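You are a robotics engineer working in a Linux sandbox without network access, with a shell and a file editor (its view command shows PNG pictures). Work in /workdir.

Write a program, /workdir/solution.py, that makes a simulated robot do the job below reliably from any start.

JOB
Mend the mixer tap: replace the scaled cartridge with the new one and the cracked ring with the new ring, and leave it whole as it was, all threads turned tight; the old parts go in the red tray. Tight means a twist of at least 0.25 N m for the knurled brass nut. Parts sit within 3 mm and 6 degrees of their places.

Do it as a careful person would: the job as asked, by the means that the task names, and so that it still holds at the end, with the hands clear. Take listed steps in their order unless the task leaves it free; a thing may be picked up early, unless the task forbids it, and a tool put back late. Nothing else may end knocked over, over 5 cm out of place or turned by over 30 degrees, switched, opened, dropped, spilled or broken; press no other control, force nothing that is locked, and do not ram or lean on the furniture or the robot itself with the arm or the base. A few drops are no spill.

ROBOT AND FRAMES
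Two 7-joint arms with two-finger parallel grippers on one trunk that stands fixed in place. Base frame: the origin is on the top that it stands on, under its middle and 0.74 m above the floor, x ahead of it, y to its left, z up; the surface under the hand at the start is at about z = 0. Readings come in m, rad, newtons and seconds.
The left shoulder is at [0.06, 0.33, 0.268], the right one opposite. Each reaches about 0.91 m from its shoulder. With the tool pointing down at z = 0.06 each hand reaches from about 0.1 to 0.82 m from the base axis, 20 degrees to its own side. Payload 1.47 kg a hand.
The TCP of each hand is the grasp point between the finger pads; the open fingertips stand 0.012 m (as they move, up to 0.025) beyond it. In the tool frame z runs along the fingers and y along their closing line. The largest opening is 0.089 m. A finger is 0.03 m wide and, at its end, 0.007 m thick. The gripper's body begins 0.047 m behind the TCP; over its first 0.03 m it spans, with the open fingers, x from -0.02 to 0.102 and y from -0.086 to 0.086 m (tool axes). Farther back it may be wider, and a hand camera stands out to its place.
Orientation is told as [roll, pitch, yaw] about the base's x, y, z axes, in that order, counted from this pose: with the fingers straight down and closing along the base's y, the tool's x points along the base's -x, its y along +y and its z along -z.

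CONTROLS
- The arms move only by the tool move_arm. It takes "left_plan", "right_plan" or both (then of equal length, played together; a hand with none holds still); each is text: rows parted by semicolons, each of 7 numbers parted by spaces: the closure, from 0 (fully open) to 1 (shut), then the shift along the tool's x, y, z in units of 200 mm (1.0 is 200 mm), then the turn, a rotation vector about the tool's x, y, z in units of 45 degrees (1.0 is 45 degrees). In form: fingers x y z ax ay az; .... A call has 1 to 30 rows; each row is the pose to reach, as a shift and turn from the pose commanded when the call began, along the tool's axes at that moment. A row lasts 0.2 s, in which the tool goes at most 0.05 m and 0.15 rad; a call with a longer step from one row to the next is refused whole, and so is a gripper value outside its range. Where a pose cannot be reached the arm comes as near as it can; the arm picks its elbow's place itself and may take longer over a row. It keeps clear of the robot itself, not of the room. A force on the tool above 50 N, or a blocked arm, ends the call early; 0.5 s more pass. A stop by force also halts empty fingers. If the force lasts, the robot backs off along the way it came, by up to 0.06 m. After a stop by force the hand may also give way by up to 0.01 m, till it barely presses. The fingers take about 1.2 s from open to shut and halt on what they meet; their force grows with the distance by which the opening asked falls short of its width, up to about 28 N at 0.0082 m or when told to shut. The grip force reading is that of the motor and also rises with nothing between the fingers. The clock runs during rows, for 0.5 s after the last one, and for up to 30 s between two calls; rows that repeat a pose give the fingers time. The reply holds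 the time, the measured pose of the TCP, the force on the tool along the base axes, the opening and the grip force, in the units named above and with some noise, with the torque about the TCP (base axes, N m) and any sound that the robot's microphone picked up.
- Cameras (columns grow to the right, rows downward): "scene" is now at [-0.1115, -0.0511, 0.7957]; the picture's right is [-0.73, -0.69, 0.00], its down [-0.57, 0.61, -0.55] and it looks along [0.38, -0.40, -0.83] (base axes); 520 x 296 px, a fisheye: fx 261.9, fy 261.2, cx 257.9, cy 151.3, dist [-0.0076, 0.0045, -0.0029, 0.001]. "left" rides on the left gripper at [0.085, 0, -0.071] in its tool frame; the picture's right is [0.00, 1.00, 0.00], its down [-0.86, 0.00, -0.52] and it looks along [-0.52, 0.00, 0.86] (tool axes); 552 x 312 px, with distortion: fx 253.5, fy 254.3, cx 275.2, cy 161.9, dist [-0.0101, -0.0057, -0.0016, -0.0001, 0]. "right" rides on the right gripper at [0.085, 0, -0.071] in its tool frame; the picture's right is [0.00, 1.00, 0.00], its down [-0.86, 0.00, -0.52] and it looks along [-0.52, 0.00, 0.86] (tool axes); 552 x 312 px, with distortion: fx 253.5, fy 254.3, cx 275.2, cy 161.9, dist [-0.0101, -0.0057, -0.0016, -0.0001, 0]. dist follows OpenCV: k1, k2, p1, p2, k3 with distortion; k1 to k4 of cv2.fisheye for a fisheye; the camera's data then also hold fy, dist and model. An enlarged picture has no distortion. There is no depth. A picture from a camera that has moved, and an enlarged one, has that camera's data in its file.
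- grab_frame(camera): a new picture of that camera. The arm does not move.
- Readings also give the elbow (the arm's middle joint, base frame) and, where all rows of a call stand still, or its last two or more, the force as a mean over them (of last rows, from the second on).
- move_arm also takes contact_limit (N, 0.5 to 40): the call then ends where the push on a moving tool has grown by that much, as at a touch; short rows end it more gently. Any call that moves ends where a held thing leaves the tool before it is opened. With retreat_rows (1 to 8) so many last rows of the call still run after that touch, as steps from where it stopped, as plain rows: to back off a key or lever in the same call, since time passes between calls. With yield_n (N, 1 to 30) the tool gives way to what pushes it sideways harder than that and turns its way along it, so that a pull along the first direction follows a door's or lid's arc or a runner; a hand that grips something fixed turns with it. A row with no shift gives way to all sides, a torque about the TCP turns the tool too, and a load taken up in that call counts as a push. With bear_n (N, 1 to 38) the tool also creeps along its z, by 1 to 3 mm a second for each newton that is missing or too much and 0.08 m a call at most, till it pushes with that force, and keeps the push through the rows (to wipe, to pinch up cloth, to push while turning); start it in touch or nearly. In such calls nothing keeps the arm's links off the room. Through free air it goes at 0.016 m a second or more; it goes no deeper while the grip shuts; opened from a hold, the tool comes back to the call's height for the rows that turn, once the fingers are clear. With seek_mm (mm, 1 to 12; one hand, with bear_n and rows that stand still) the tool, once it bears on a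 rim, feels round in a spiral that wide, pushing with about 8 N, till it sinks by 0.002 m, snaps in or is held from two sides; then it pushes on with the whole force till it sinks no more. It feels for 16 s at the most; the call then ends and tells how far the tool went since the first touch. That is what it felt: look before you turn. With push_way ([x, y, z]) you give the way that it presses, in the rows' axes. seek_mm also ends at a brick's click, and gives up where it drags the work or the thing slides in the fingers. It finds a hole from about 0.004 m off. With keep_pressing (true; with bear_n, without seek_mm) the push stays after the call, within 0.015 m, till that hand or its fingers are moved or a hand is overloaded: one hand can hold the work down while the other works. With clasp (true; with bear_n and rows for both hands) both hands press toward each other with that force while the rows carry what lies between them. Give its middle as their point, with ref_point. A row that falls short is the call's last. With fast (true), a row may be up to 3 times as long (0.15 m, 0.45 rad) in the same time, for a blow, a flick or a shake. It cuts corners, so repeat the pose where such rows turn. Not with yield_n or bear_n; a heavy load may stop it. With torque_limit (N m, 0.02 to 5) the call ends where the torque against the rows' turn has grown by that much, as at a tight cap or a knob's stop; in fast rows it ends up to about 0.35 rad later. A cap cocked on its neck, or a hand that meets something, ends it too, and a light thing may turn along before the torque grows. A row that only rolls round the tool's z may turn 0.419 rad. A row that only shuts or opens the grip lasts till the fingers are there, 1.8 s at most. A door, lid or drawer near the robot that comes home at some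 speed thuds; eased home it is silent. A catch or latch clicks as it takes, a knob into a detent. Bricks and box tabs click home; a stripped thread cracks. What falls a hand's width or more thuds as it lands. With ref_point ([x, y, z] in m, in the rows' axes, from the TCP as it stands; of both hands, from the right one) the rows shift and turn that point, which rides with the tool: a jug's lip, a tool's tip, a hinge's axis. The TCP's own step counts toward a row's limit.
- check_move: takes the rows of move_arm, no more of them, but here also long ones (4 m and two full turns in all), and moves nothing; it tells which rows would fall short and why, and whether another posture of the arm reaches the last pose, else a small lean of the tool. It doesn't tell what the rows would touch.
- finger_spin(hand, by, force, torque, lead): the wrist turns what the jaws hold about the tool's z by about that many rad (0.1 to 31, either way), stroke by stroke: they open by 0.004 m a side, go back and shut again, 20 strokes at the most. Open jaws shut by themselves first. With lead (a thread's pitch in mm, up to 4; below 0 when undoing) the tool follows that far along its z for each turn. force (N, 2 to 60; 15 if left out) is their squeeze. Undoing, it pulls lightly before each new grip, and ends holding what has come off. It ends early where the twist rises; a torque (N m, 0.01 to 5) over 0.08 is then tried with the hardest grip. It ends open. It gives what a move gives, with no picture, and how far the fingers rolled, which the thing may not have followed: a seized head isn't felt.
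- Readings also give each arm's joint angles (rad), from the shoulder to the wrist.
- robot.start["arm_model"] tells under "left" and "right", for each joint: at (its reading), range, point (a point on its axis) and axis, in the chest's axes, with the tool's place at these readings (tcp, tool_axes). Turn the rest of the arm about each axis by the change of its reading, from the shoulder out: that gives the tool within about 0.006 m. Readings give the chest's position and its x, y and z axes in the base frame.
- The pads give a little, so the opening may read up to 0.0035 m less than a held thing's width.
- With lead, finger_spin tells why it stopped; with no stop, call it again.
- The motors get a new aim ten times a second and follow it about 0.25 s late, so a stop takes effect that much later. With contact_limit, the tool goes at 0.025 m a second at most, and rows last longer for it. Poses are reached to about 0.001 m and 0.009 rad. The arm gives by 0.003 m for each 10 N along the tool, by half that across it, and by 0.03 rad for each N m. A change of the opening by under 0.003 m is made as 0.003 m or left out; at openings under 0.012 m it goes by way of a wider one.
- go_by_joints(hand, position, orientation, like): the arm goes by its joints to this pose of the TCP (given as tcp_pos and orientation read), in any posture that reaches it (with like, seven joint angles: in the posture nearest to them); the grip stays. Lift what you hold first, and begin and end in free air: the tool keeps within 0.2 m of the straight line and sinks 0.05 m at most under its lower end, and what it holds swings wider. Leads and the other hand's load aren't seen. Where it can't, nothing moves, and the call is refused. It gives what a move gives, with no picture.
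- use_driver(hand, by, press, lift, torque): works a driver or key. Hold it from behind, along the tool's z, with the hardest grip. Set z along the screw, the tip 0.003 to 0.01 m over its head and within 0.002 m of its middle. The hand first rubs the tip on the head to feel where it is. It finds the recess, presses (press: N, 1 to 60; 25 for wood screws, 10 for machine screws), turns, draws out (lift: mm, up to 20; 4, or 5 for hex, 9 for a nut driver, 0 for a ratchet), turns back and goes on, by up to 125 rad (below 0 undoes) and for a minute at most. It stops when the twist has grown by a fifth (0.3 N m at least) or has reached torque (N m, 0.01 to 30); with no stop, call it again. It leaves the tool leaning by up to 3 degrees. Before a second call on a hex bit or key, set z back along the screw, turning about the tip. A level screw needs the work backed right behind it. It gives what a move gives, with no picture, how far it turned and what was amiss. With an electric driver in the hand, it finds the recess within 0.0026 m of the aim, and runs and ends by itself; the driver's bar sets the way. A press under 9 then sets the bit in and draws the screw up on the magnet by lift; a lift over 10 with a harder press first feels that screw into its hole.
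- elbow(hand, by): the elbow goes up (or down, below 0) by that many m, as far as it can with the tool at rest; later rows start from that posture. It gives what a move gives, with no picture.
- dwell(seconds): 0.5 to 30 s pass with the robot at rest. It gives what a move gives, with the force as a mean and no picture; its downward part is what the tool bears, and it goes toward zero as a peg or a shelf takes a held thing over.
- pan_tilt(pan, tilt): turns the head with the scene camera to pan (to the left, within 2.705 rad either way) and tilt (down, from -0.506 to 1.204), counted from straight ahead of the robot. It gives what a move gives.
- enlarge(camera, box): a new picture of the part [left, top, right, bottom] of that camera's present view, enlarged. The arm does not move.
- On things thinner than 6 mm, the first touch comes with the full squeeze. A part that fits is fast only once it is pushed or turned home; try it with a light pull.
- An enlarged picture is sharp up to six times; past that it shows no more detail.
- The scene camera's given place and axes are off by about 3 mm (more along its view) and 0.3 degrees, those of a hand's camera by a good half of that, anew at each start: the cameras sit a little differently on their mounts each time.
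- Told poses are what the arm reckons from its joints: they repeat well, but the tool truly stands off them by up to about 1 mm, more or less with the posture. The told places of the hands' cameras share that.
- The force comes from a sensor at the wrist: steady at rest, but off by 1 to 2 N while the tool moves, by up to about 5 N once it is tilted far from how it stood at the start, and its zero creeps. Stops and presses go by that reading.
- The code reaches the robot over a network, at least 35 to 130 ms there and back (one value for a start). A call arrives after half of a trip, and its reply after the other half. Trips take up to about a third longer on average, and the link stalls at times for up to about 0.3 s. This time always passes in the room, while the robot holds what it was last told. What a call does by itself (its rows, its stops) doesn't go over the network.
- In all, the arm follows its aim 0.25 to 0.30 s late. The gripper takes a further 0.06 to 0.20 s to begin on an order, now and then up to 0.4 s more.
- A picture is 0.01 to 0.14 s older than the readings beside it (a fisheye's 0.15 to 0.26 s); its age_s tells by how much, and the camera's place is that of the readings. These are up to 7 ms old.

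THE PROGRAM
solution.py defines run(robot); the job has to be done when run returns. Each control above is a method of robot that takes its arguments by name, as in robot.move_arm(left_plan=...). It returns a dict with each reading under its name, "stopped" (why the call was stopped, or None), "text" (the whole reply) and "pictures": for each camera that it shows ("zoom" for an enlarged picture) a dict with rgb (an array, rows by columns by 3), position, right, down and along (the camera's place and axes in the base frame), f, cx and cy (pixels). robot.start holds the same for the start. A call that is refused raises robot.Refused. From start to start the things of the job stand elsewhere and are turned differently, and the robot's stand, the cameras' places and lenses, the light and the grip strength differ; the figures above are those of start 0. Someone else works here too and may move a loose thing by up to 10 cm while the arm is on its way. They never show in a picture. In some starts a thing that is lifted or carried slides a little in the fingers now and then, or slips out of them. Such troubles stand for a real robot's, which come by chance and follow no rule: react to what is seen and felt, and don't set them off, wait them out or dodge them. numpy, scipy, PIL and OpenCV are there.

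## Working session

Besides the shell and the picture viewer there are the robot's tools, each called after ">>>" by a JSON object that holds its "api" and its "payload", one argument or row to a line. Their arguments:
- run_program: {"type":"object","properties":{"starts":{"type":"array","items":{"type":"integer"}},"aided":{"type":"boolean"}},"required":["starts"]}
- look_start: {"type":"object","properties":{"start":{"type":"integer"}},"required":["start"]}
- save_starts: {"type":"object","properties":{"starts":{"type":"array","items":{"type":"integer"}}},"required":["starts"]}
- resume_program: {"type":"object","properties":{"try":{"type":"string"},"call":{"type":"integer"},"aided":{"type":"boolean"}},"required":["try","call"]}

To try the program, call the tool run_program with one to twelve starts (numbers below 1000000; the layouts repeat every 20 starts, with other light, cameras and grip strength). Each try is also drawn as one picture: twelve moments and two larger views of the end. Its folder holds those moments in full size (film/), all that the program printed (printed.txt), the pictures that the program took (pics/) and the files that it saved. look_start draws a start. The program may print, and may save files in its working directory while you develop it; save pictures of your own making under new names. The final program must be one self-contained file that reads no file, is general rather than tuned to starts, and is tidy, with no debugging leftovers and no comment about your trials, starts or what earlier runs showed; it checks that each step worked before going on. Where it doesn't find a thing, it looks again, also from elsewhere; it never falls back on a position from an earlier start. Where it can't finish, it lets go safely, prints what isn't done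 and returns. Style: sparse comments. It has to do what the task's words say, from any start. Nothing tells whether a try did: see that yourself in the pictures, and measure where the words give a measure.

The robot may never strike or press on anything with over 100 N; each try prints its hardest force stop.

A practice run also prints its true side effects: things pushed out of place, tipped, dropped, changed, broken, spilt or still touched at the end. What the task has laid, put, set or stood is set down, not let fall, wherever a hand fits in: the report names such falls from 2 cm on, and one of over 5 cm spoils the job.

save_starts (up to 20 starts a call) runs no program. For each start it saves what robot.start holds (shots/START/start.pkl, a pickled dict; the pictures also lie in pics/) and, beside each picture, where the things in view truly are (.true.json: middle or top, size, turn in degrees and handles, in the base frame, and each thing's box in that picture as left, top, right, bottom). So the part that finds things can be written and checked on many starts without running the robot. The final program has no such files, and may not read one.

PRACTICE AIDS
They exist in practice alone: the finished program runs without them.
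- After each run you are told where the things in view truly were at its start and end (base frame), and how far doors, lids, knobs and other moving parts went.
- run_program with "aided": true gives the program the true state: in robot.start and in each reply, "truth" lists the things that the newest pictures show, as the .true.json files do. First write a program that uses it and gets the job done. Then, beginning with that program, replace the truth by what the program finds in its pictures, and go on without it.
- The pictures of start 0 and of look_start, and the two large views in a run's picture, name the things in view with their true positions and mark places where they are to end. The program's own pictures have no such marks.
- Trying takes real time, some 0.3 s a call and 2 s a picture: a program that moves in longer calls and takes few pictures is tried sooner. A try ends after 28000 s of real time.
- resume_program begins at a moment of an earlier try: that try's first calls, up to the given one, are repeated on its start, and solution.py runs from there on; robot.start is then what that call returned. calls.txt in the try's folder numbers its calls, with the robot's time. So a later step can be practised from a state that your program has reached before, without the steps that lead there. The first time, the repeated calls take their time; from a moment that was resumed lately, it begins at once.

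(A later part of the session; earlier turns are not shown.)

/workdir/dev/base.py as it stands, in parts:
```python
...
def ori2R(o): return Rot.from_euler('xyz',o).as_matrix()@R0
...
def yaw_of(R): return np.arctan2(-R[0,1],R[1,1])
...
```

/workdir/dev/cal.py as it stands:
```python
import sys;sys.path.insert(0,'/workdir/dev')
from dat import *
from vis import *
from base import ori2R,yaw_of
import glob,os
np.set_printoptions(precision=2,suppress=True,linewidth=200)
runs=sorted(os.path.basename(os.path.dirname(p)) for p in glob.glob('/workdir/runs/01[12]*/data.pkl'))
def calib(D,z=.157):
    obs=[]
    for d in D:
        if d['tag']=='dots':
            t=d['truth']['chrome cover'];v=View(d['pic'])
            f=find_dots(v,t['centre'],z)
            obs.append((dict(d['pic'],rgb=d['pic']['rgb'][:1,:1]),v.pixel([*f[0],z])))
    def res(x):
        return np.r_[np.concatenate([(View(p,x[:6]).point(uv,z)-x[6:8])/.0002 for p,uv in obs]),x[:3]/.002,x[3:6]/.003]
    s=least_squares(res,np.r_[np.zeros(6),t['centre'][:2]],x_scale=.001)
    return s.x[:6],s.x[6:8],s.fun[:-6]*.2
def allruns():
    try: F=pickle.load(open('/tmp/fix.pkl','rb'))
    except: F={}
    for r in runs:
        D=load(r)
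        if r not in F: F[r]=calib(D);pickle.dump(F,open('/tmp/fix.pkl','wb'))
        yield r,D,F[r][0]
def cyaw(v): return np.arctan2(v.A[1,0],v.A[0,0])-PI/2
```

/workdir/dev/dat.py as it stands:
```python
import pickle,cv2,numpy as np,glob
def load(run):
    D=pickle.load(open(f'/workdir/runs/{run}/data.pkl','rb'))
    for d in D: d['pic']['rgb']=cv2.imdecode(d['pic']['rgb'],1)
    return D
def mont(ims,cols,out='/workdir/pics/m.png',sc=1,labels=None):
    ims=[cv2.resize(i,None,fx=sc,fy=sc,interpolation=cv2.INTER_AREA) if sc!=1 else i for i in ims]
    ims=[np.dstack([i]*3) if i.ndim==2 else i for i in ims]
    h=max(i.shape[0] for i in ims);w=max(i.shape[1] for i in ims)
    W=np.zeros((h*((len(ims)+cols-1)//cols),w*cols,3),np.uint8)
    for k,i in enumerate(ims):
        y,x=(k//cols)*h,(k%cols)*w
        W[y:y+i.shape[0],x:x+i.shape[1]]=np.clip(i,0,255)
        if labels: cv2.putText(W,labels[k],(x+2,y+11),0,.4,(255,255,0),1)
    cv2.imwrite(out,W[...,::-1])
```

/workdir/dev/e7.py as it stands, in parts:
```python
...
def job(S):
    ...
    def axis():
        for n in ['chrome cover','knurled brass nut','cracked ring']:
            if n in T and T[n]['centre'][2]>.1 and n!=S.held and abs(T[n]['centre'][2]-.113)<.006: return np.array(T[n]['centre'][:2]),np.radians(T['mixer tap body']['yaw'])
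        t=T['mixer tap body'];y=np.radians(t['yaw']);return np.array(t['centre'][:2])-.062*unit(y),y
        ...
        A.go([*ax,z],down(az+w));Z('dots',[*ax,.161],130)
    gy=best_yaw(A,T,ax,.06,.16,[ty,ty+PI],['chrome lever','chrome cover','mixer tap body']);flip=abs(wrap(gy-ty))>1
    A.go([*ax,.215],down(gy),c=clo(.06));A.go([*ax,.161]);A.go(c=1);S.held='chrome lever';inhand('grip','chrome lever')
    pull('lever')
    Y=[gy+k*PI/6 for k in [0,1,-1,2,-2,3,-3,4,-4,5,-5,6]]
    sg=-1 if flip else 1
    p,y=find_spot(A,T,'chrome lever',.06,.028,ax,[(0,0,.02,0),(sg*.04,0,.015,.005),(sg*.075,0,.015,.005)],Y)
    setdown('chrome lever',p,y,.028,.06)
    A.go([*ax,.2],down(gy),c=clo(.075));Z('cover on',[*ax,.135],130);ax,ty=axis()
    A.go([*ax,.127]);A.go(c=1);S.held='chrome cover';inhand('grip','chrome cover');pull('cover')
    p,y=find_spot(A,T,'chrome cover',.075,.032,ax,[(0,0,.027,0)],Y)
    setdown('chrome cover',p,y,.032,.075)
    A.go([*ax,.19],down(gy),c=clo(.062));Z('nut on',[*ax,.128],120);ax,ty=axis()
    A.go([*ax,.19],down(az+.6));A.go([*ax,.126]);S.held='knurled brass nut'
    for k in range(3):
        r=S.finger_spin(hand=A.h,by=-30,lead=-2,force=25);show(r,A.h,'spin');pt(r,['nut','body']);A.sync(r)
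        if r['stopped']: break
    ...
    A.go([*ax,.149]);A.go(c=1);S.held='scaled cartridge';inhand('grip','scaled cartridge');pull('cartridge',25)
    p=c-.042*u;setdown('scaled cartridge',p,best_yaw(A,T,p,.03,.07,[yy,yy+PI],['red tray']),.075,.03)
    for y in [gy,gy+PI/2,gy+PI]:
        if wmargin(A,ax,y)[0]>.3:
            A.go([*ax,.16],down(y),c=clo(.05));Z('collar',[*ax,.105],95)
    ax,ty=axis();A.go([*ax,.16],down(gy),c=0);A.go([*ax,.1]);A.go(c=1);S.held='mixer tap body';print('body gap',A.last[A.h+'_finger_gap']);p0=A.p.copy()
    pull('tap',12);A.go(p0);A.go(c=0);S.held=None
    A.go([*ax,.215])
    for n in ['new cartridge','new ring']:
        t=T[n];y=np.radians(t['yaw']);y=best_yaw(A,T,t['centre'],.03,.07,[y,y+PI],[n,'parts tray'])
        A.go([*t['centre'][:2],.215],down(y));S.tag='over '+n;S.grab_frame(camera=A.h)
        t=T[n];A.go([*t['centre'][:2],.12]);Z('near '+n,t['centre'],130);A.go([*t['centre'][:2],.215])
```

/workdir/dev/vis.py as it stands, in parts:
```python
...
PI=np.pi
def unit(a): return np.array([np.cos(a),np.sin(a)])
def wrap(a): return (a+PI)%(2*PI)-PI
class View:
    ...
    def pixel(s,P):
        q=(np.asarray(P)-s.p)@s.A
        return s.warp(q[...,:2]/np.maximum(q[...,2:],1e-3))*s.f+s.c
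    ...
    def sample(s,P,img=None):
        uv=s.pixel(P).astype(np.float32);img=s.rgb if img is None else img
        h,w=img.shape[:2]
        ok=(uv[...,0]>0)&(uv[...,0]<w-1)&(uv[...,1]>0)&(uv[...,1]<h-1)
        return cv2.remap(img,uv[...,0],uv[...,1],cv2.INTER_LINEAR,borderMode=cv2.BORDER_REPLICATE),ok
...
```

View /workdir/pics/m.png

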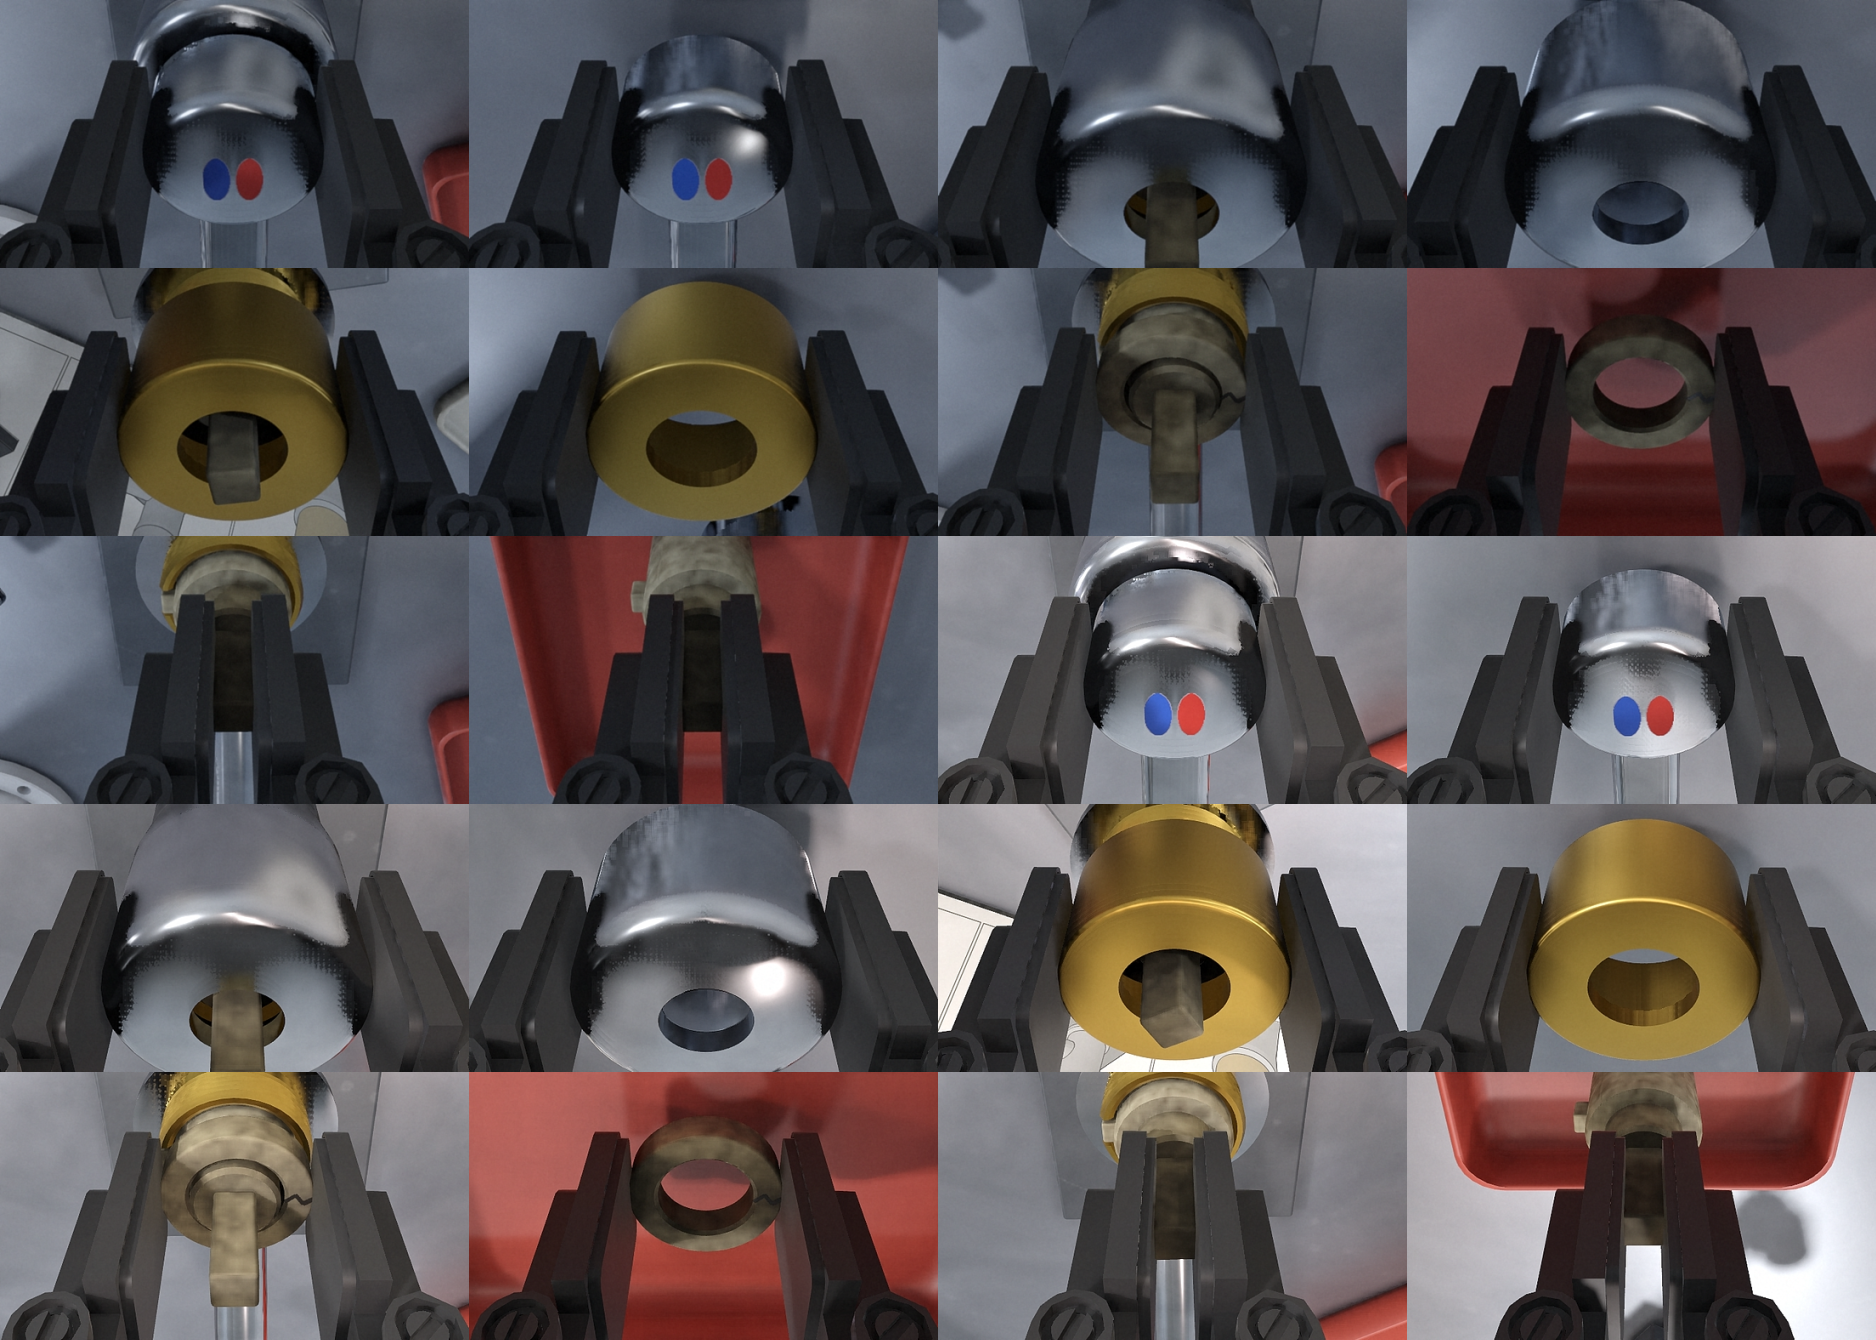

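```bash
cd /workdir; cat > /tmp/m.py <<'E'
import sys;sys.path.insert(0,'dev')
from cal import *
ims=[];lab=[]
names=['chrome lever','chrome cover','knurled brass nut','cracked ring','scaled cartridge']
for k,(r,D,fix) in enumerate(allruns()):
    G=[d for d in D if d['tag'] in('grip','held0','held1')]
    h=[d['cam'] for d in D if d['tag']=='hover'][0]
    for i,n in enumerate(names):
        rel=[]
        for d in G[3*i:3*i+3]:
            R=ori2R(d['read'][h+'_orientation']);t=d['truth'][n]
            rel.append(np.r_[R.T@(np.array(t['centre'])-d['read'][h+'_tcp_pos'])*1e3,np.degrees(wrap(np.radians(t['yaw'])-yaw_of(R))),t['tilt'],d['read'][h+'_finger_gap']*1e3,d['read'][h+'_finger_force']])
        rel=np.array(rel)
        if np.abs(rel[1:,:3]-rel[0,:3]).max()>1.8 or np.abs(wrap(np.radians(rel[1:,3]-rel[0,3]))).max()>.05 or rel[:,4].max()>2:
            print(r,n,*rel.round(1));ims+=[G[3*i]['pic']['rgb'],G[3*i+2]['pic']['rgb']];lab+=[r+n]*2
mont(ims,6,sc=.55,labels=lab)
E
python /tmp/m.py
```

```text
011_start2 cracked ring [ 0.2  0.2 21.8  1.   0.  33.9 28.2] [ 0.   0.6 22.1  0.9  0.  33.9 27.5] [ 2.6 -0.  20.8 14.7  0.  33.6 27.7]Traceback (most recent call last):
  File "/tmp/m.py", line 14, in <module>
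    if np.abs(rel[1:,:3]-rel[0,:3]).max()>1.8 or np.abs(wrap(np.radians(rel[1:,3]-rel[0,3]))).max()>.05 or rel[:,4].max()>2:
              ~~~^^^^^^^
IndexError: too many indices for array: array is 1-dimensional, but 2 were indexed
```

View /workdir/pics/m.png

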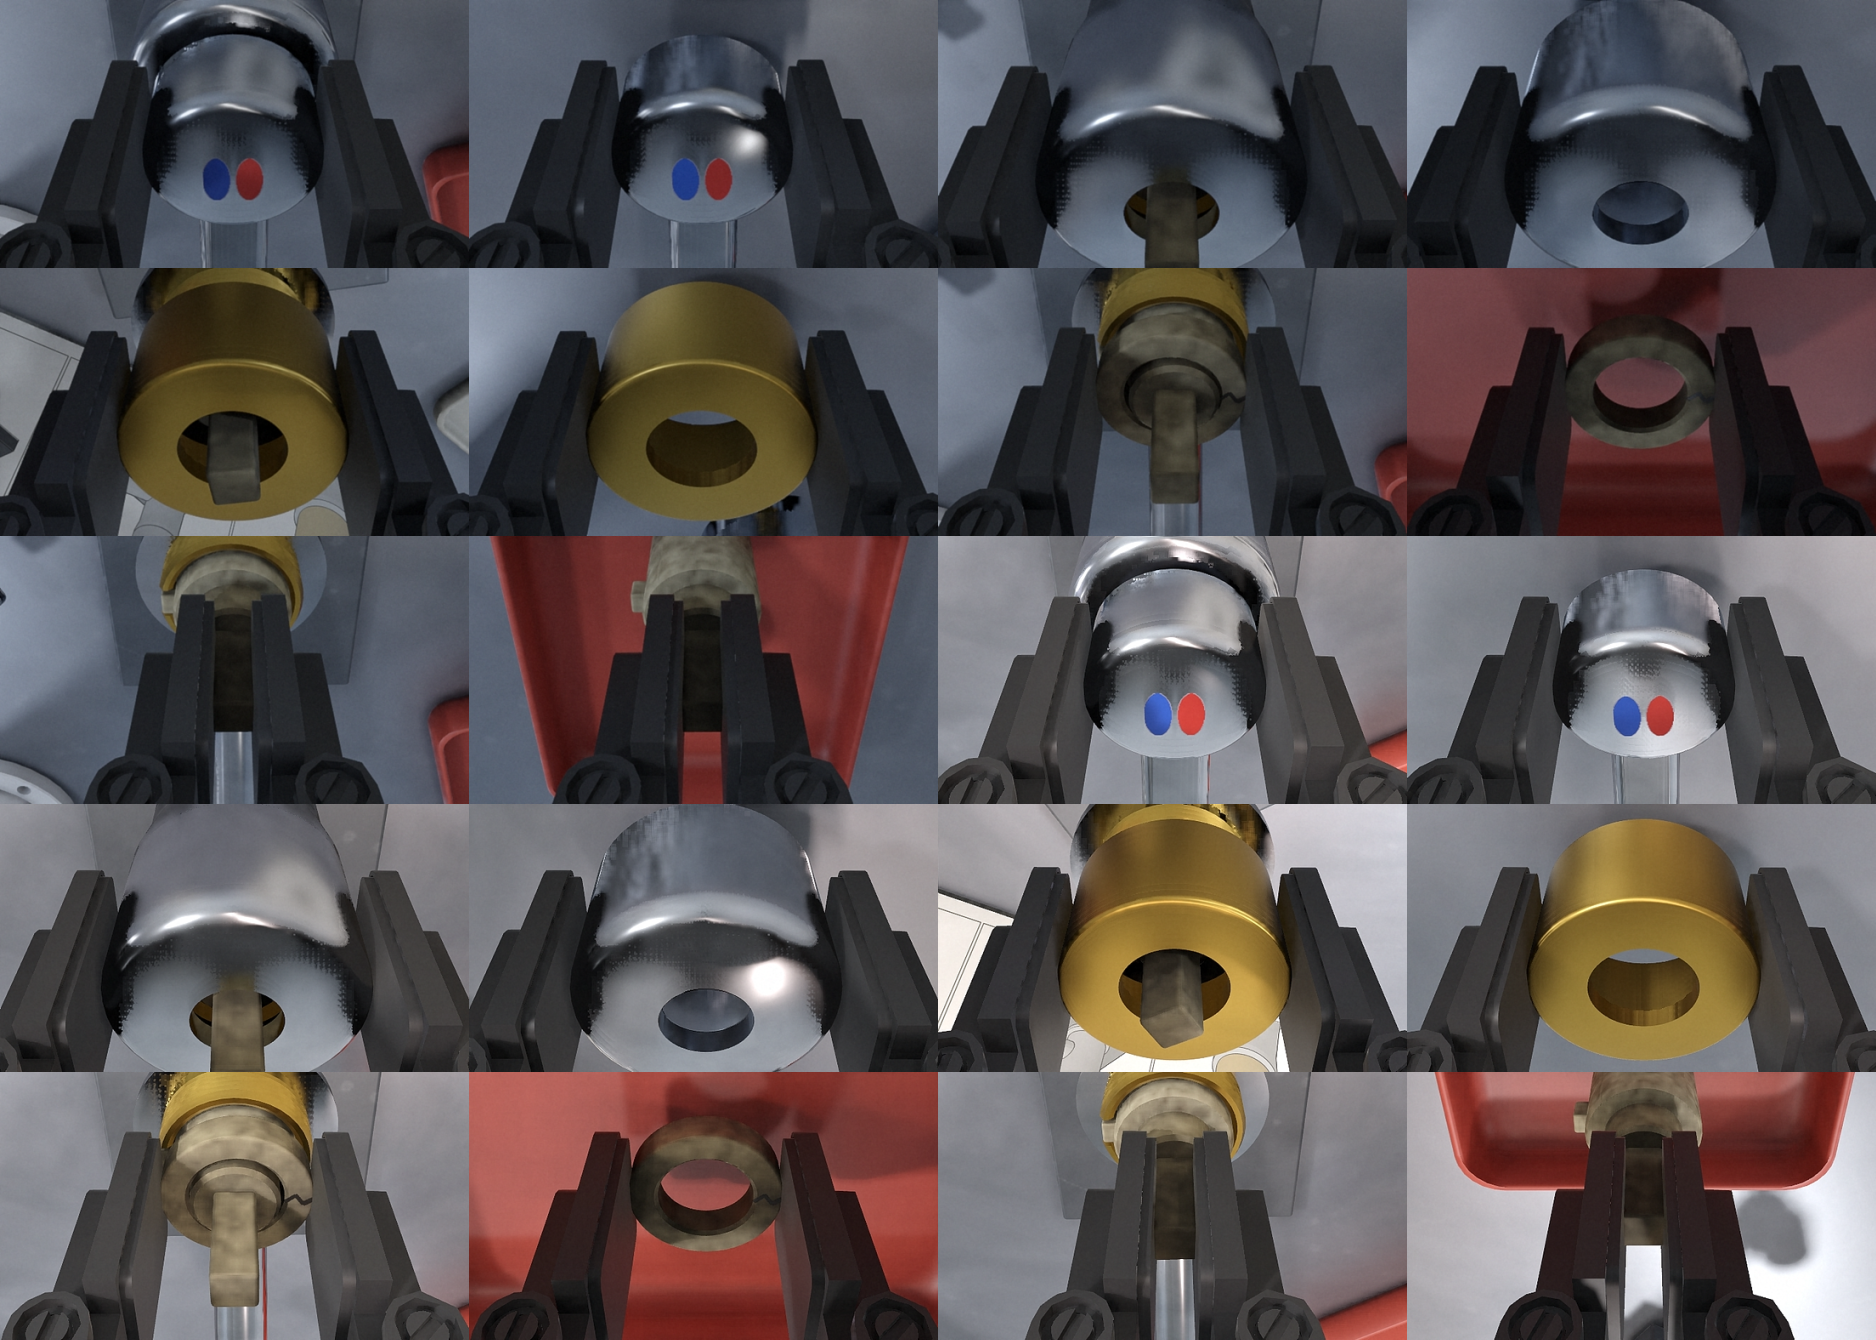

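```bash
cd /workdir; sed -i 's/        rel=np.array(rel)/        rel=np.array(rel)\n        if len(rel)<3: continue/' /tmp/m.py; python /tmp/m.py
```

```text
011_start2 cracked ring [ 0.2  0.2 21.8  1.   0.  33.9 28.2] [ 0.   0.6 22.1  0.9  0.  33.9 27.5] [ 2.6 -0.  20.8 14.7  0.  33.6 27.7]
012_start12 cracked ring [ -0.3   0.3  22.2 179.8   0.   34.   27.7] [  0.9   0.2  21.9 179.8   0.   34.   27.7] [   0.5    0.8   17.  -170.     1.    33.3   28.1]
012_start13 knurled brass nut [  -0.4    0.7   14.7 -133.2    2.    45.9   26.7] [   0.5    0.3   15.1 -133.2    2.    45.9   27.2] [   0.2   -0.3   16.4 -128.2    1.    45.6   26.7]
012_start13 scaled cartridge [ 1.5 -1.1 37.6 -0.   0.   9.3 27.2] [ 1.  -1.6 37.6 -0.   1.   9.3 28.3] [ 1.1 -1.9 42.3 -0.2  0.   8.7 28.1]
012_start14 scaled cartridge [ 1.2 -1.1 37.6  1.1  1.   9.1 27.6] [ 1.2 -1.8 37.6  1.1  0.   9.1 28.1] [ 0.9 -1.5 41.2 -0.1  0.   8.8 27.7]
012_start15 chrome cover [  -0.3    0.1   14.1 -179.2    0.    53.5   27.2] [  -0.4    0.9   13.7 -179.2    0.    53.5   27.8] [  -0.9   -0.2   14.8 -175.8    1.    53.5   26.6]
012_start15 scaled cartridge [   0.2    1.8   38.3 -178.8    0.     9.2   27.6] [  -0.4    1.9   38.5 -178.9    0.     9.2   28. ] [  0.3   2.   41.1 179.8   0.    8.8  28.1]
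012_start4 chrome lever [-34.4  -0.2  14.1   0.    0.   38.   27.9] [-34.4   0.4  15.5   1.    3.   38.   28.2] [-34.9   0.6  15.6   0.9   3.   38.   27.6]
012_start8 cracked ring [  0.6  -0.1  21.6 179.9   0.   34.   28.1] [  1.5  -0.1  21.2 179.8   0.   34.   28. ] [  1.3  -0.2  21.6 173.    0.   33.5  27.9]
012_start9 chrome cover [-0.5 -0.3 14.1  1.3  0.  53.6 27.4] [ 0.3  0.2 14.   1.4  0.  53.6 27.3] [-1.4 -0.2 14.2  9.6  0.  52.8 25.5]
012_start9 knurled brass nut [ 0.6  0.6 15.5 52.3  0.  45.6 27.2] [-0.  -0.1 15.7 52.3  0.  45.6 27.4] [ 0.3  0.3 29.1 55.   0.  45.6 28.3]
```

View /workdir/pics/m.png

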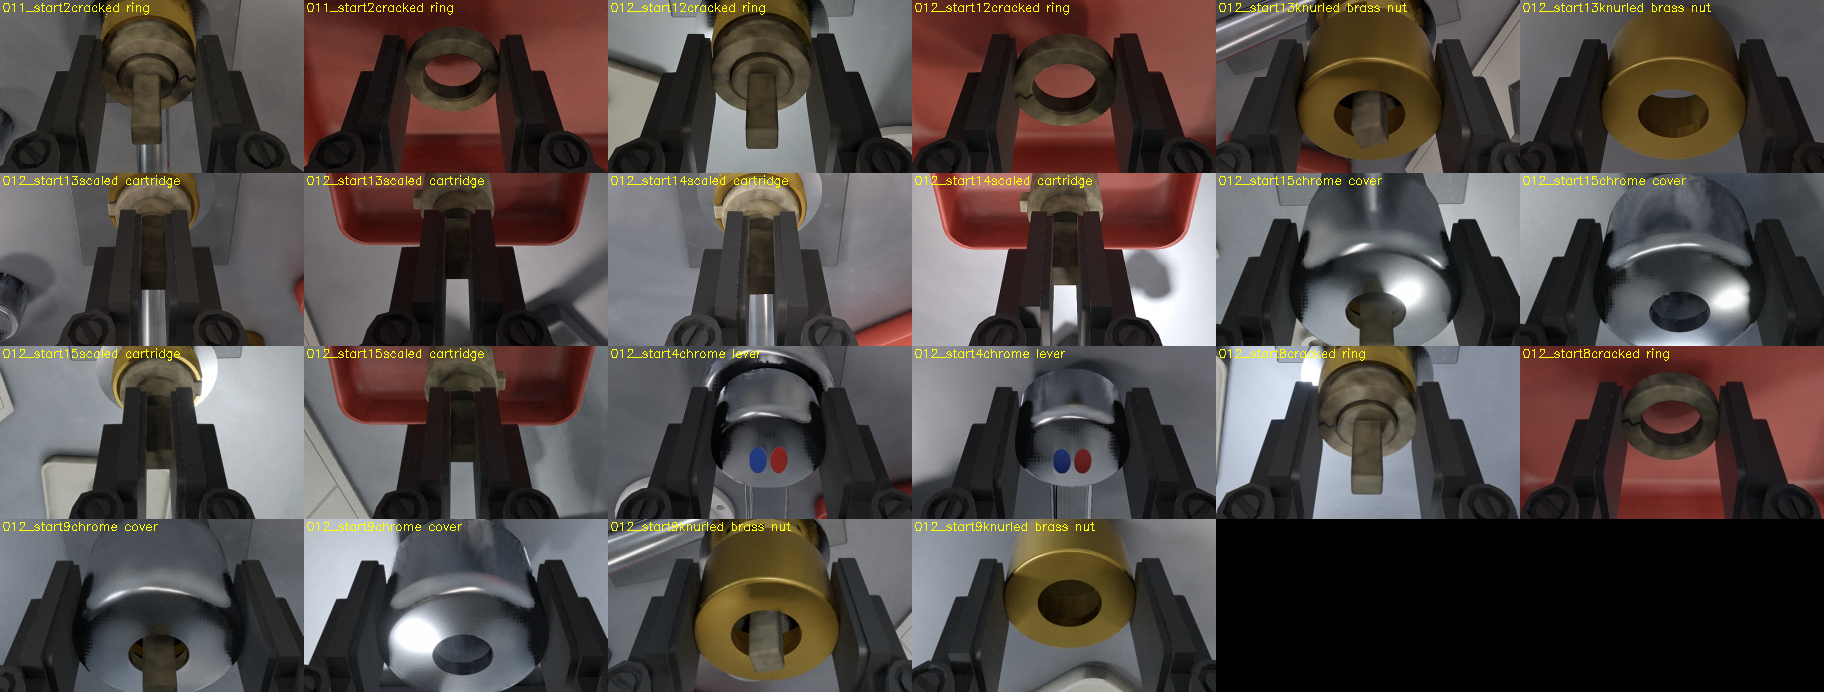

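```bash
cd /workdir; cat >> dev/vis.py <<'E'
def arc(r,z,a=-180,b=180):
    t=np.radians(np.linspace(a,b,max(4,int(np.radians(b-a)*r/.8))));c,s=np.cos(t),np.sin(t)
    return np.c_[r*c/1e3,r*s/1e3,0*t+z/1e3,-s,c,0*t]
def line(p,q):
    p,q=np.array(p,float),np.array(q,float);d=np.linalg.norm(q-p)
    P=np.linspace(p,q,max(3,int(d/.6)))
    return np.c_[P/1e3,np.tile((q-p)/d,(len(P),1))]
def edges(v):
    im=cv2.GaussianBlur(np.log(v.rgb+20),(0,0),1.1)
    gx,gy=cv2.Sobel(im,-1,1,0),cv2.Sobel(im,-1,0,1)
    xx,yy,xy=(gx*gx).sum(2),(gy*gy).sum(2),(gx*gy).sum(2)
    m=xx+yy
    thin=(m/(cv2.dilate(m,np.ones((3,3)))+1e-9))**1.5
    return np.dstack([xx-yy,2*xy])*(thin/(m+6*np.median(m)+1e-4))[...,None]
def support(v,field,M,R,ps):
    P=M[:,:3]@R.T;mid=ps.mean(0)
    t=v.pixel(P+mid+1e-4*M[:,3:]@R.T)-v.pixel(P+mid);a=2*np.arctan2(t[:,1],t[:,0])
    f,ok=v.sample(ps[:,None]+P,field)
    return -((f[...,0]*np.cos(a)+f[...,1]*np.sin(a))*ok).mean(1)
def grid(*axes): return np.stack(np.meshgrid(*axes,indexing='ij'),-1).reshape(-1,len(axes))
def fit(v,M,p,yaw,span,turn=0,step=.0006):
    E=edges(v);p=np.array(p,float);span=np.array(span,float)
    px=v.f[0]/np.linalg.norm(p-v.p)
    while True:
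        s=max(.7,.5*step*px);F=cv2.GaussianBlur(E,(0,0),s)*s*1.25
        ps=p+grid(*[np.arange(-np.ceil(h/step),np.ceil(h/step)+1)*step for h in span])
        da=step/.012;ys=yaw+np.arange(-np.ceil(turn/da),np.ceil(turn/da)+1)*da
        S=np.array([np.concatenate([support(v,F,M,Rot.from_euler('z',y).as_matrix(),c) for c in np.array_split(ps,1+len(ps)//4000)]) for y in ys])
        i,j=np.unravel_index(S.argmax(),S.shape);p,yaw=ps[j],ys[i]
        if step<1e-4: return p,yaw,S[i,j]
        span=np.minimum(span,step*1.6);turn=min(turn,da*1.6);step/=2.6
def draw(v,M,p,yaw):
    im=np.clip(v.rgb,0,255).astype(np.uint8).copy()
    for u in v.pixel(M[:,:3]@Rot.from_euler('z',yaw).as_matrix().T+p): cv2.circle(im,(int(round(u[0])),int(round(u[1]))),1,(0,255,0),-1)
    return im
E
cat > /tmp/m.py <<'E'
import sys;sys.path.insert(0,'dev')
from cal import *
import matplotlib;matplotlib.use('Agg');import matplotlib.pyplot as plt
items=[('cover on','chrome cover',.131,[9]),('nut on','knurled brass nut',.124,[11]),('ring on','cracked ring',.120,[17]),('stem','scaled cartridge',.120,[9]),('collar','mixer tap body',.107,[16.6,18]),('near new cartridge','new cartridge',.054,[9]),('near new ring','new ring',.012,[17]),('parked chrome cover','chrome cover',.036,[9]),('parked knurled brass nut','knurled brass nut',.026,[11])]
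out={i[0]:[] for i in items};err={i[0]:[] for i in items};ims={}
rs=np.arange(5,29,.1)
for k,(r,D,fix) in enumerate(allruns()):
    if k<4: continue
    for tag,n,z,rr in items:
        d=[d for d in D if d['tag']==tag][0];v=View(d['pic'],fix);t=d['truth'][n]
        c=np.array(t['centre'][:2]);y=np.radians(t['yaw'])
        if 'body' in n: c-=.062*unit(y)
        if 'cartridge' in n: c+=.0015*unit(y+PI/2)
        M=np.vstack([arc(q,0) for q in rr])
        p,_,s=fit(v,M,[*c,z],0,[.003,.003,0])
        cy=cyaw(v);e=p[:2]-c;err[tag].append([e@unit(cy)*1e3,e@unit(cy+PI/2)*1e3,s])
        F=cv2.GaussianBlur(edges(v),(0,0),.7);R=Rot.from_euler('z',cy).as_matrix()
        out[tag].append([[support(v,F,arc(q,0,a-30,a+30),R,p[None])[0] for q in rs] for a in(0,90,180,270)])
        if k==6: ims[tag]=draw(v,M,p,0)
fig,ax=plt.subplots(9,1,figsize=(16,16))
for a,(tag,o) in zip(ax,out.items()):
    a.plot(rs,np.mean(o,0).T);a.set_title(tag);a.set_xticks(np.arange(5,29));a.grid()
    print(tag,np.median(err[tag],0),np.std(err[tag],0))
ax[0].legend(['far','left','near','right']);plt.tight_layout();plt.savefig('pics/p.png',dpi=90)
mont(list(ims.values()),3)
E
time python /tmp/m.py
```

```text
Traceback (most recent call last):
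  File "/tmp/m.py", line 3, in <module>
    import matplotlib;matplotlib.use('Agg');import matplotlib.pyplot as plt
    ^^^^^^^^^^^^^^^^^
ModuleNotFoundError: No module named 'matplotlib'

real	0m0.597s
user	0m0.668s
sys	0m0.061s
```

```bash
cd /workdir; python - <<'E'
s=open('/tmp/m.py').read()
s=s.replace("import matplotlib;matplotlib.use('Agg');import matplotlib.pyplot as plt\n","from scipy.signal import find_peaks\n")
s=s[:s.index('fig,ax')]+'''
for tag,o in out.items():
    print(tag,np.median(err[tag],0),np.std(err[tag],0))
    for n,q in zip(['far','left','near','right'],np.mean(o,0)): print('   ',n,[(round(float(rs[i]),1),round(float(q[i]),2)) for i in find_peaks(q,height=.15)[0]])
mont(list(ims.values()),3)
'''
open('/tmp/m.py','w').write(s)
E
time python /tmp/m.py
```

```text
cover on [ 0.32 -0.01  0.42] [0.72 0.3  0.02]
    far [(13.4, 0.25), (21.6, 0.16), (22.7, 0.43)]
    left [(7.4, 0.17), (9.0, 0.59), (22.4, 0.23), (24.1, 0.28)]
    near [(7.2, 0.25), (9.0, 0.6), (22.1, 0.2), (23.2, 0.45), (25.4, 0.16)]
    right [(9.0, 0.58), (22.4, 0.24), (24.0, 0.31)]
nut on [ 0.21 -0.13  0.43] [0.68 0.27 0.04]
    far [(6.2, 0.15), (9.3, 0.2), (9.8, 0.23), (19.9, 0.17), (22.5, 0.53)]
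    left [(6.2, 0.22), (9.2, 0.35), (10.3, 0.24), (10.9, 0.57), (22.7, 0.49)]
    near [(5.7, 0.39), (9.9, 0.58), (11.0, 0.64), (22.1, 0.35), (22.6, 0.28), (23.2, 0.22)]
    right [(9.3, 0.41), (10.3, 0.26), (11.0, 0.57), (22.2, 0.41), (22.7, 0.53)]
ring on [ 0.21 -0.17  0.37] [0.68 0.24 0.06]
    far [(5.1, 0.26), (17.0, 0.17)]
    left [(5.6, 0.23), (10.2, 0.34), (10.6, 0.44), (11.4, 0.45), (17.0, 0.48)]
    near [(7.6, 0.19), (9.3, 0.53), (9.8, 0.47), (10.3, 0.51), (11.0, 0.64), (17.0, 0.39)]
    right [(10.1, 0.4), (10.5, 0.43), (11.4, 0.43), (17.0, 0.44)]
stem [-4.07  0.37  0.18] [2.3  0.96 0.03]
    far []
    left [(9.0, 0.19), (9.5, 0.16), (14.2, 0.22)]
    near [(8.0, 0.16), (8.5, 0.22), (9.0, 0.4), (9.6, 0.2), (10.6, 0.15)]
    right [(9.0, 0.21), (13.8, 0.16)]
collar [ 0.17 -0.28  0.32] [0.46 0.38 0.06]
    far [(6.6, 0.28), (10.4, 0.43), (10.7, 0.43), (12.3, 0.2), (14.6, 0.46), (16.7, 0.35), (18.0, 0.31)]
    left [(8.6, 0.16), (14.4, 0.16), (15.0, 0.26), (16.7, 0.36), (18.0, 0.45)]
    near [(16.1, 0.38), (16.6, 0.56), (18.0, 0.39)]
    right [(6.1, 0.15), (12.9, 0.19), (14.3, 0.16), (15.0, 0.19), (16.7, 0.25), (18.1, 0.36)]
near new cartridge [-3.16  0.09  0.23] [0.57 0.55 0.03]
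    far [(9.5, 0.26), (19.6, 0.16)]
    left [(5.7, 0.25), (9.3, 0.24)]
    near [(5.1, 0.4), (5.7, 0.27), (9.0, 0.42), (10.5, 0.46), (13.6, 0.24), (14.7, 0.32), (15.9, 0.2), (17.2, 0.2), (18.5, 0.27), (27.6, 0.17), (28.1, 0.17)]
    right [(5.8, 0.25), (8.9, 0.27), (9.8, 0.24)]
near new ring [ 0.12 -0.25  0.57] [0.63 0.62 0.06]
    far [(5.8, 0.42), (7.2, 0.51), (9.4, 0.29), (10.4, 0.64), (11.6, 0.47), (16.9, 0.64), (18.4, 0.32)]
    left [(6.6, 0.15), (8.3, 0.21), (8.9, 0.2), (9.5, 0.19), (10.5, 0.6), (11.4, 0.44), (16.9, 0.66), (18.6, 0.35)]
    near [(8.6, 0.34), (10.7, 0.65), (17.0, 0.67), (19.5, 0.35), (20.2, 0.37)]
    right [(7.6, 0.39), (10.5, 0.6), (11.4, 0.56), (16.9, 0.59), (17.9, 0.17)]
parked chrome cover [0.32 0.25 0.52] [0.65 0.52 0.03]
    far [(6.6, 0.31), (9.0, 0.62), (22.8, 0.39), (23.3, 0.43)]
    left [(8.9, 0.58), (23.0, 0.3), (24.4, 0.32)]
    near [(9.0, 0.6), (21.2, 0.23), (23.2, 0.53), (24.0, 0.4), (24.8, 0.27), (25.4, 0.29), (27.5, 0.49), (28.1, 0.38)]
    right [(8.9, 0.59), (22.7, 0.34), (24.6, 0.34)]
parked knurled brass nut [0.36 0.01 0.55] [0.52 0.54 0.02]
    far [(5.9, 0.38), (8.8, 0.47), (11.0, 0.63), (22.6, 0.66)]
    left [(11.0, 0.58), (22.9, 0.58)]
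    near [(11.0, 0.63), (22.1, 0.47), (22.8, 0.55), (23.4, 0.37)]
    right [(10.1, 0.17), (11.0, 0.63), (22.2, 0.46), (22.8, 0.58)]
real	0m26.102s
user	0m25.042s
sys	0m0.243s
```

View /workdir/pics/m.png

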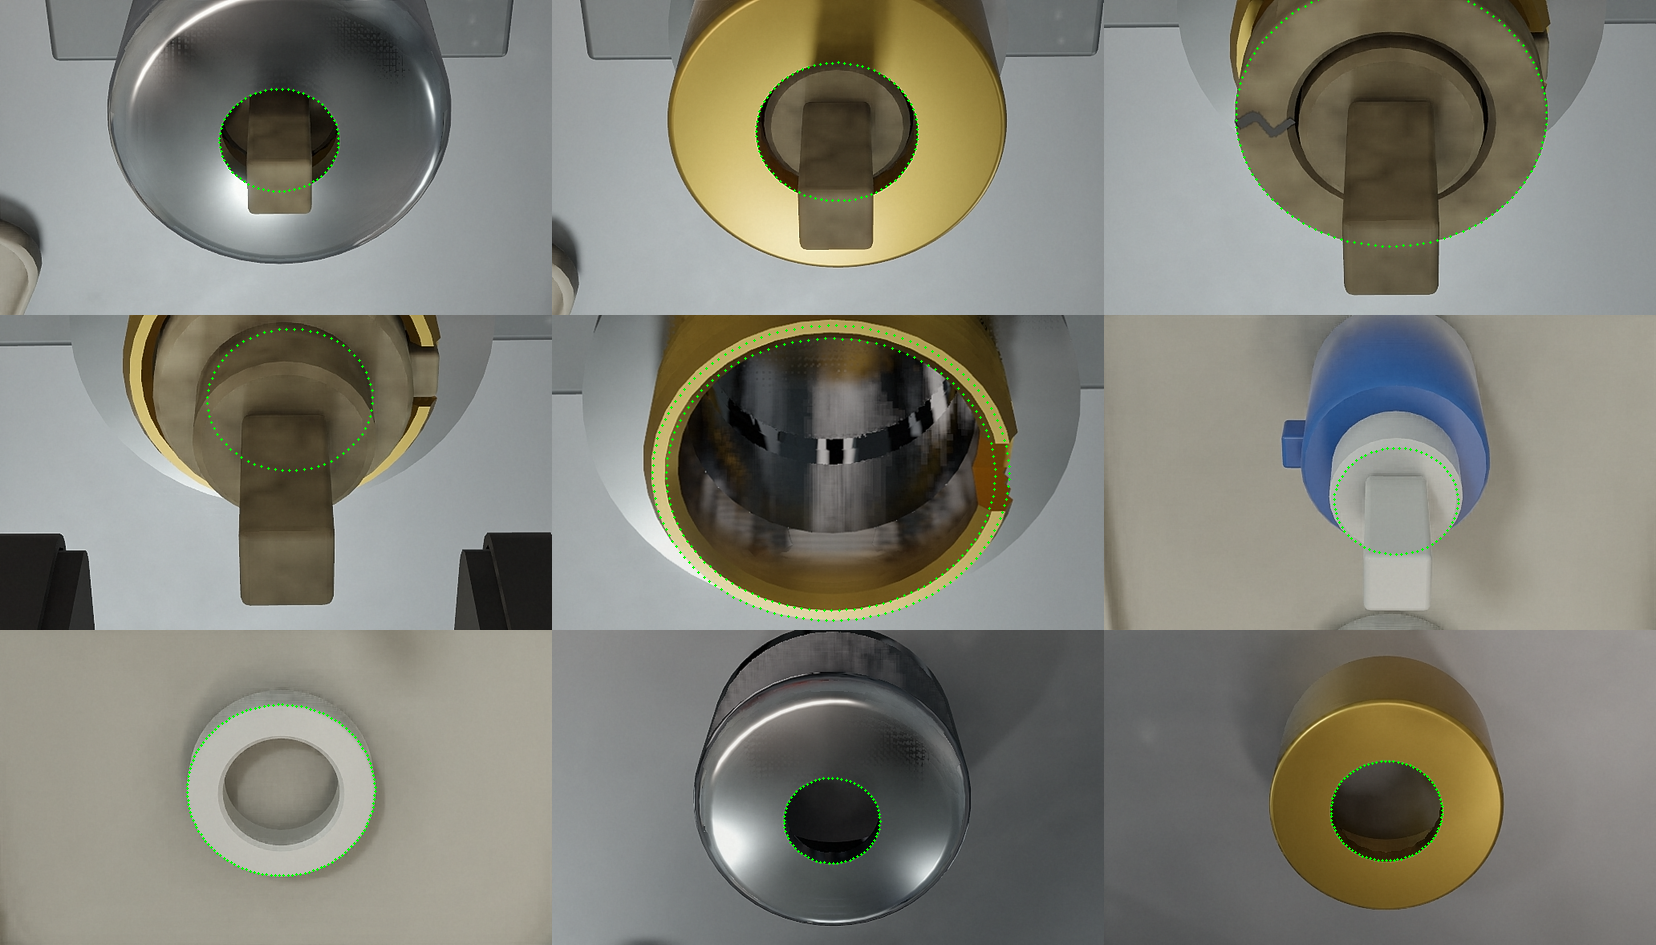

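```bash
cd /workdir; tail -5 dev/vis.py; cat > /tmp/m.py <<'E'
import sys;sys.path.insert(0,'dev')
from cal import *
from scipy.signal import find_peaks
def stem(az,z0,z1):
    C=[(4.5*a,4.5*b) for a,b in[(1,1),(-1,1),(-1,-1),(1,-1)]];L=[]
    for p,q in zip(C,C[1:]+C[:1]):
        L.append(line([*p,z1],[*q,z1]))
        if np.add(p,q)@unit(az)>2: L+=[line([*p,z0],[*q,z0]),line([*p,z0],[*p,z1]),line([*q,z0],[*q,z1])]
    return np.vstack(L)
ims=[];prof={};err=[]
for k,(r,D,fix) in enumerate(allruns()):
    if k<4: continue
    for tag,n,z in [('stem','scaled cartridge',.078),('near new cartridge','new cartridge',.004)]:
        d=[d for d in D if d['tag']==tag][0];v=View(d['pic'],fix);t=d['truth'][n]
        c=np.array(t['centre'][:2]);y=np.radians(t['yaw']);c+=.0015*unit(y+PI/2)
        az=np.arctan2(*(v.p[:2]-c)[::-1])-y;A=np.degrees(az)
        M=np.vstack([stem(az,42,66),arc(9,42,A-70,A+70),arc(10,41,A-90,A+90),arc(10,34,A-80,A+80)])
        p,yy,s=fit(v,M,[*c,z],y,[.003,.003,0],.1)
        cy=cyaw(v);e=p[:2]-c;err.append([e@unit(cy)*1e3,e@unit(cy+PI/2)*1e3,np.degrees(yy-y),s])
        if k in(6,9,12): ims.append(draw(v,M,p,yy))
        F=cv2.GaussianBlur(edges(v),(0,0),.7);R=Rot.from_euler('z',yy).as_matrix()
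        zs=np.arange(10,70,.1);sg=np.sign(np.cos(az))
        def P(name,f,xs): prof.setdefault((tag,name),(xs,[]))[1].append([support(v,F,f(x),R,p[None])[0] for x in xs])
        P('r15 near z',lambda x:arc(15,x,A-30,A+30),np.arange(-3,45,.1))
        P('r10 near z',lambda x:arc(10,x,A-30,A+30),np.arange(25,50,.1))
        P('side r z34',lambda x:arc(x,34,60,120),np.arange(8,20,.1))
        P('stem near z',lambda x:line([4.5*sg,-3.5,x],[4.5*sg,3.5,x]),np.arange(35,72,.1))
        P('stem far z',lambda x:line([-4.5*sg,-3.5,x],[-4.5*sg,3.5,x]),np.arange(55,72,.1))
        P('lug near z',lambda x:line([3*sg,-15.7,x],[3*sg,-17.7,x]),np.arange(10,45,.1))
        P('lug y',lambda x:line([-2,-x,28],[2,-x,28]),np.arange(14,21,.1))
err=np.array(err)
print(err[0::2].round(2).T,err[1::2].round(2).T,sep='\n')
for k,(xs,o) in prof.items():
    q=np.mean(o,0);print(k,[(round(float(xs[i]),1),round(float(q[i]),2)) for i in find_peaks(q,height=.15)[0]])
mont(ims,2,sc=1.3)
E
time python /tmp/m.py
```

```text
        span=np.minimum(span,step*1.6);turn=min(turn,da*1.6);step/=2.6
def draw(v,M,p,yaw):
    im=np.clip(v.rgb,0,255).astype(np.uint8).copy()
    for u in v.pixel(M[:,:3]@Rot.from_euler('z',yaw).as_matrix().T+p): cv2.circle(im,(int(round(u[0])),int(round(u[1]))),1,(0,255,0),-1)
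    return im
[[ 3.11  1.18  1.26  1.85  2.04  2.1   0.96  1.23  1.9   0.41  1.51  1.03]
 [ 0.43 -0.02 -0.77 -0.1   0.9   0.32  0.44  0.54  0.64  0.31  0.09 -0.4 ]
 [-0.42  0.59  1.1   0.44 -0.02 -0.41 -0.19  0.83 -0.59 -0.24 -0.24  0.44]
 [ 0.26  0.23  0.34  0.31  0.27  0.29  0.29  0.3   0.24  0.31  0.37  0.27]]
[[ 0.21 -0.24  1.25  0.93  0.95 -0.5   0.98  1.34  1.75  0.59  0.62  0.82]
 [-0.66  0.42  0.38 -1.03 -0.17  0.15  0.6  -0.01  0.12 -1.41  0.43  0.86]
 [ 0.25  0.19  0.42 -0.44 -0.42  0.    1.25  0.17  1.34  0.19  0.68  0.83]
 [ 0.27  0.25  0.31  0.31  0.3   0.25  0.36  0.31  0.28  0.28  0.31  0.27]]
('stem', 'r15 near z') [(42.7, 0.29)]
('stem', 'r10 near z') [(29.5, 0.16), (31.8, 0.56), (33.0, 0.41), (34.1, 0.32), (39.8, 0.2), (41.0, 0.52), (43.9, 0.3)]
('stem', 'side r z34') [(9.8, 0.19), (10.3, 0.18), (15.0, 0.28)]
('stem', 'stem near z') [(40.8, 0.2), (42.2, 0.59), (43.1, 0.49), (43.8, 0.3), (44.6, 0.21), (64.1, 0.32), (65.3, 0.3), (65.8, 0.29)]
('stem', 'stem far z') []
('stem', 'lug near z') [(25.0, 0.23), (26.6, 0.51), (36.4, 0.24)]
('stem', 'lug y') [(15.2, 0.27), (17.9, 0.24), (18.5, 0.41)]
('near new cartridge', 'r15 near z') [(-1.3, 0.25), (1.7, 0.37), (5.8, 0.48), (11.8, 0.35), (12.9, 0.36), (17.3, 0.2), (18.3, 0.21), (21.0, 0.18), (21.4, 0.18), (23.3, 0.16), (31.8, 0.23), (33.4, 0.36), (36.1, 0.26), (38.4, 0.22), (39.3, 0.23), (42.2, 0.28), (44.6, 0.26)]
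('near new cartridge', 'r10 near z') [(25.4, 0.24), (26.4, 0.24), (26.7, 0.24), (27.2, 0.24), (27.8, 0.24), (28.4, 0.24), (31.9, 0.48), (34.2, 0.39), (41.1, 0.4), (44.1, 0.36), (46.5, 0.15)]
('near new cartridge', 'side r z34') [(10.3, 0.28), (11.1, 0.19), (14.7, 0.37)]
('near new cartridge', 'stem near z') [(40.1, 0.16), (41.8, 0.44), (43.0, 0.38), (44.1, 0.24), (45.1, 0.26), (64.2, 0.48), (65.9, 0.25)]
('near new cartridge', 'stem far z') [(64.4, 0.26), (65.8, 0.31)]
('near new cartridge', 'lug near z') [(20.9, 0.39), (27.1, 0.33), (28.2, 0.26), (37.5, 0.17)]
('near new cartridge', 'lug y') [(15.2, 0.35), (16.0, 0.2), (17.8, 0.27), (18.4, 0.57)]
real	0m15.000s
user	0m14.081s
sys	0m0.332s
```

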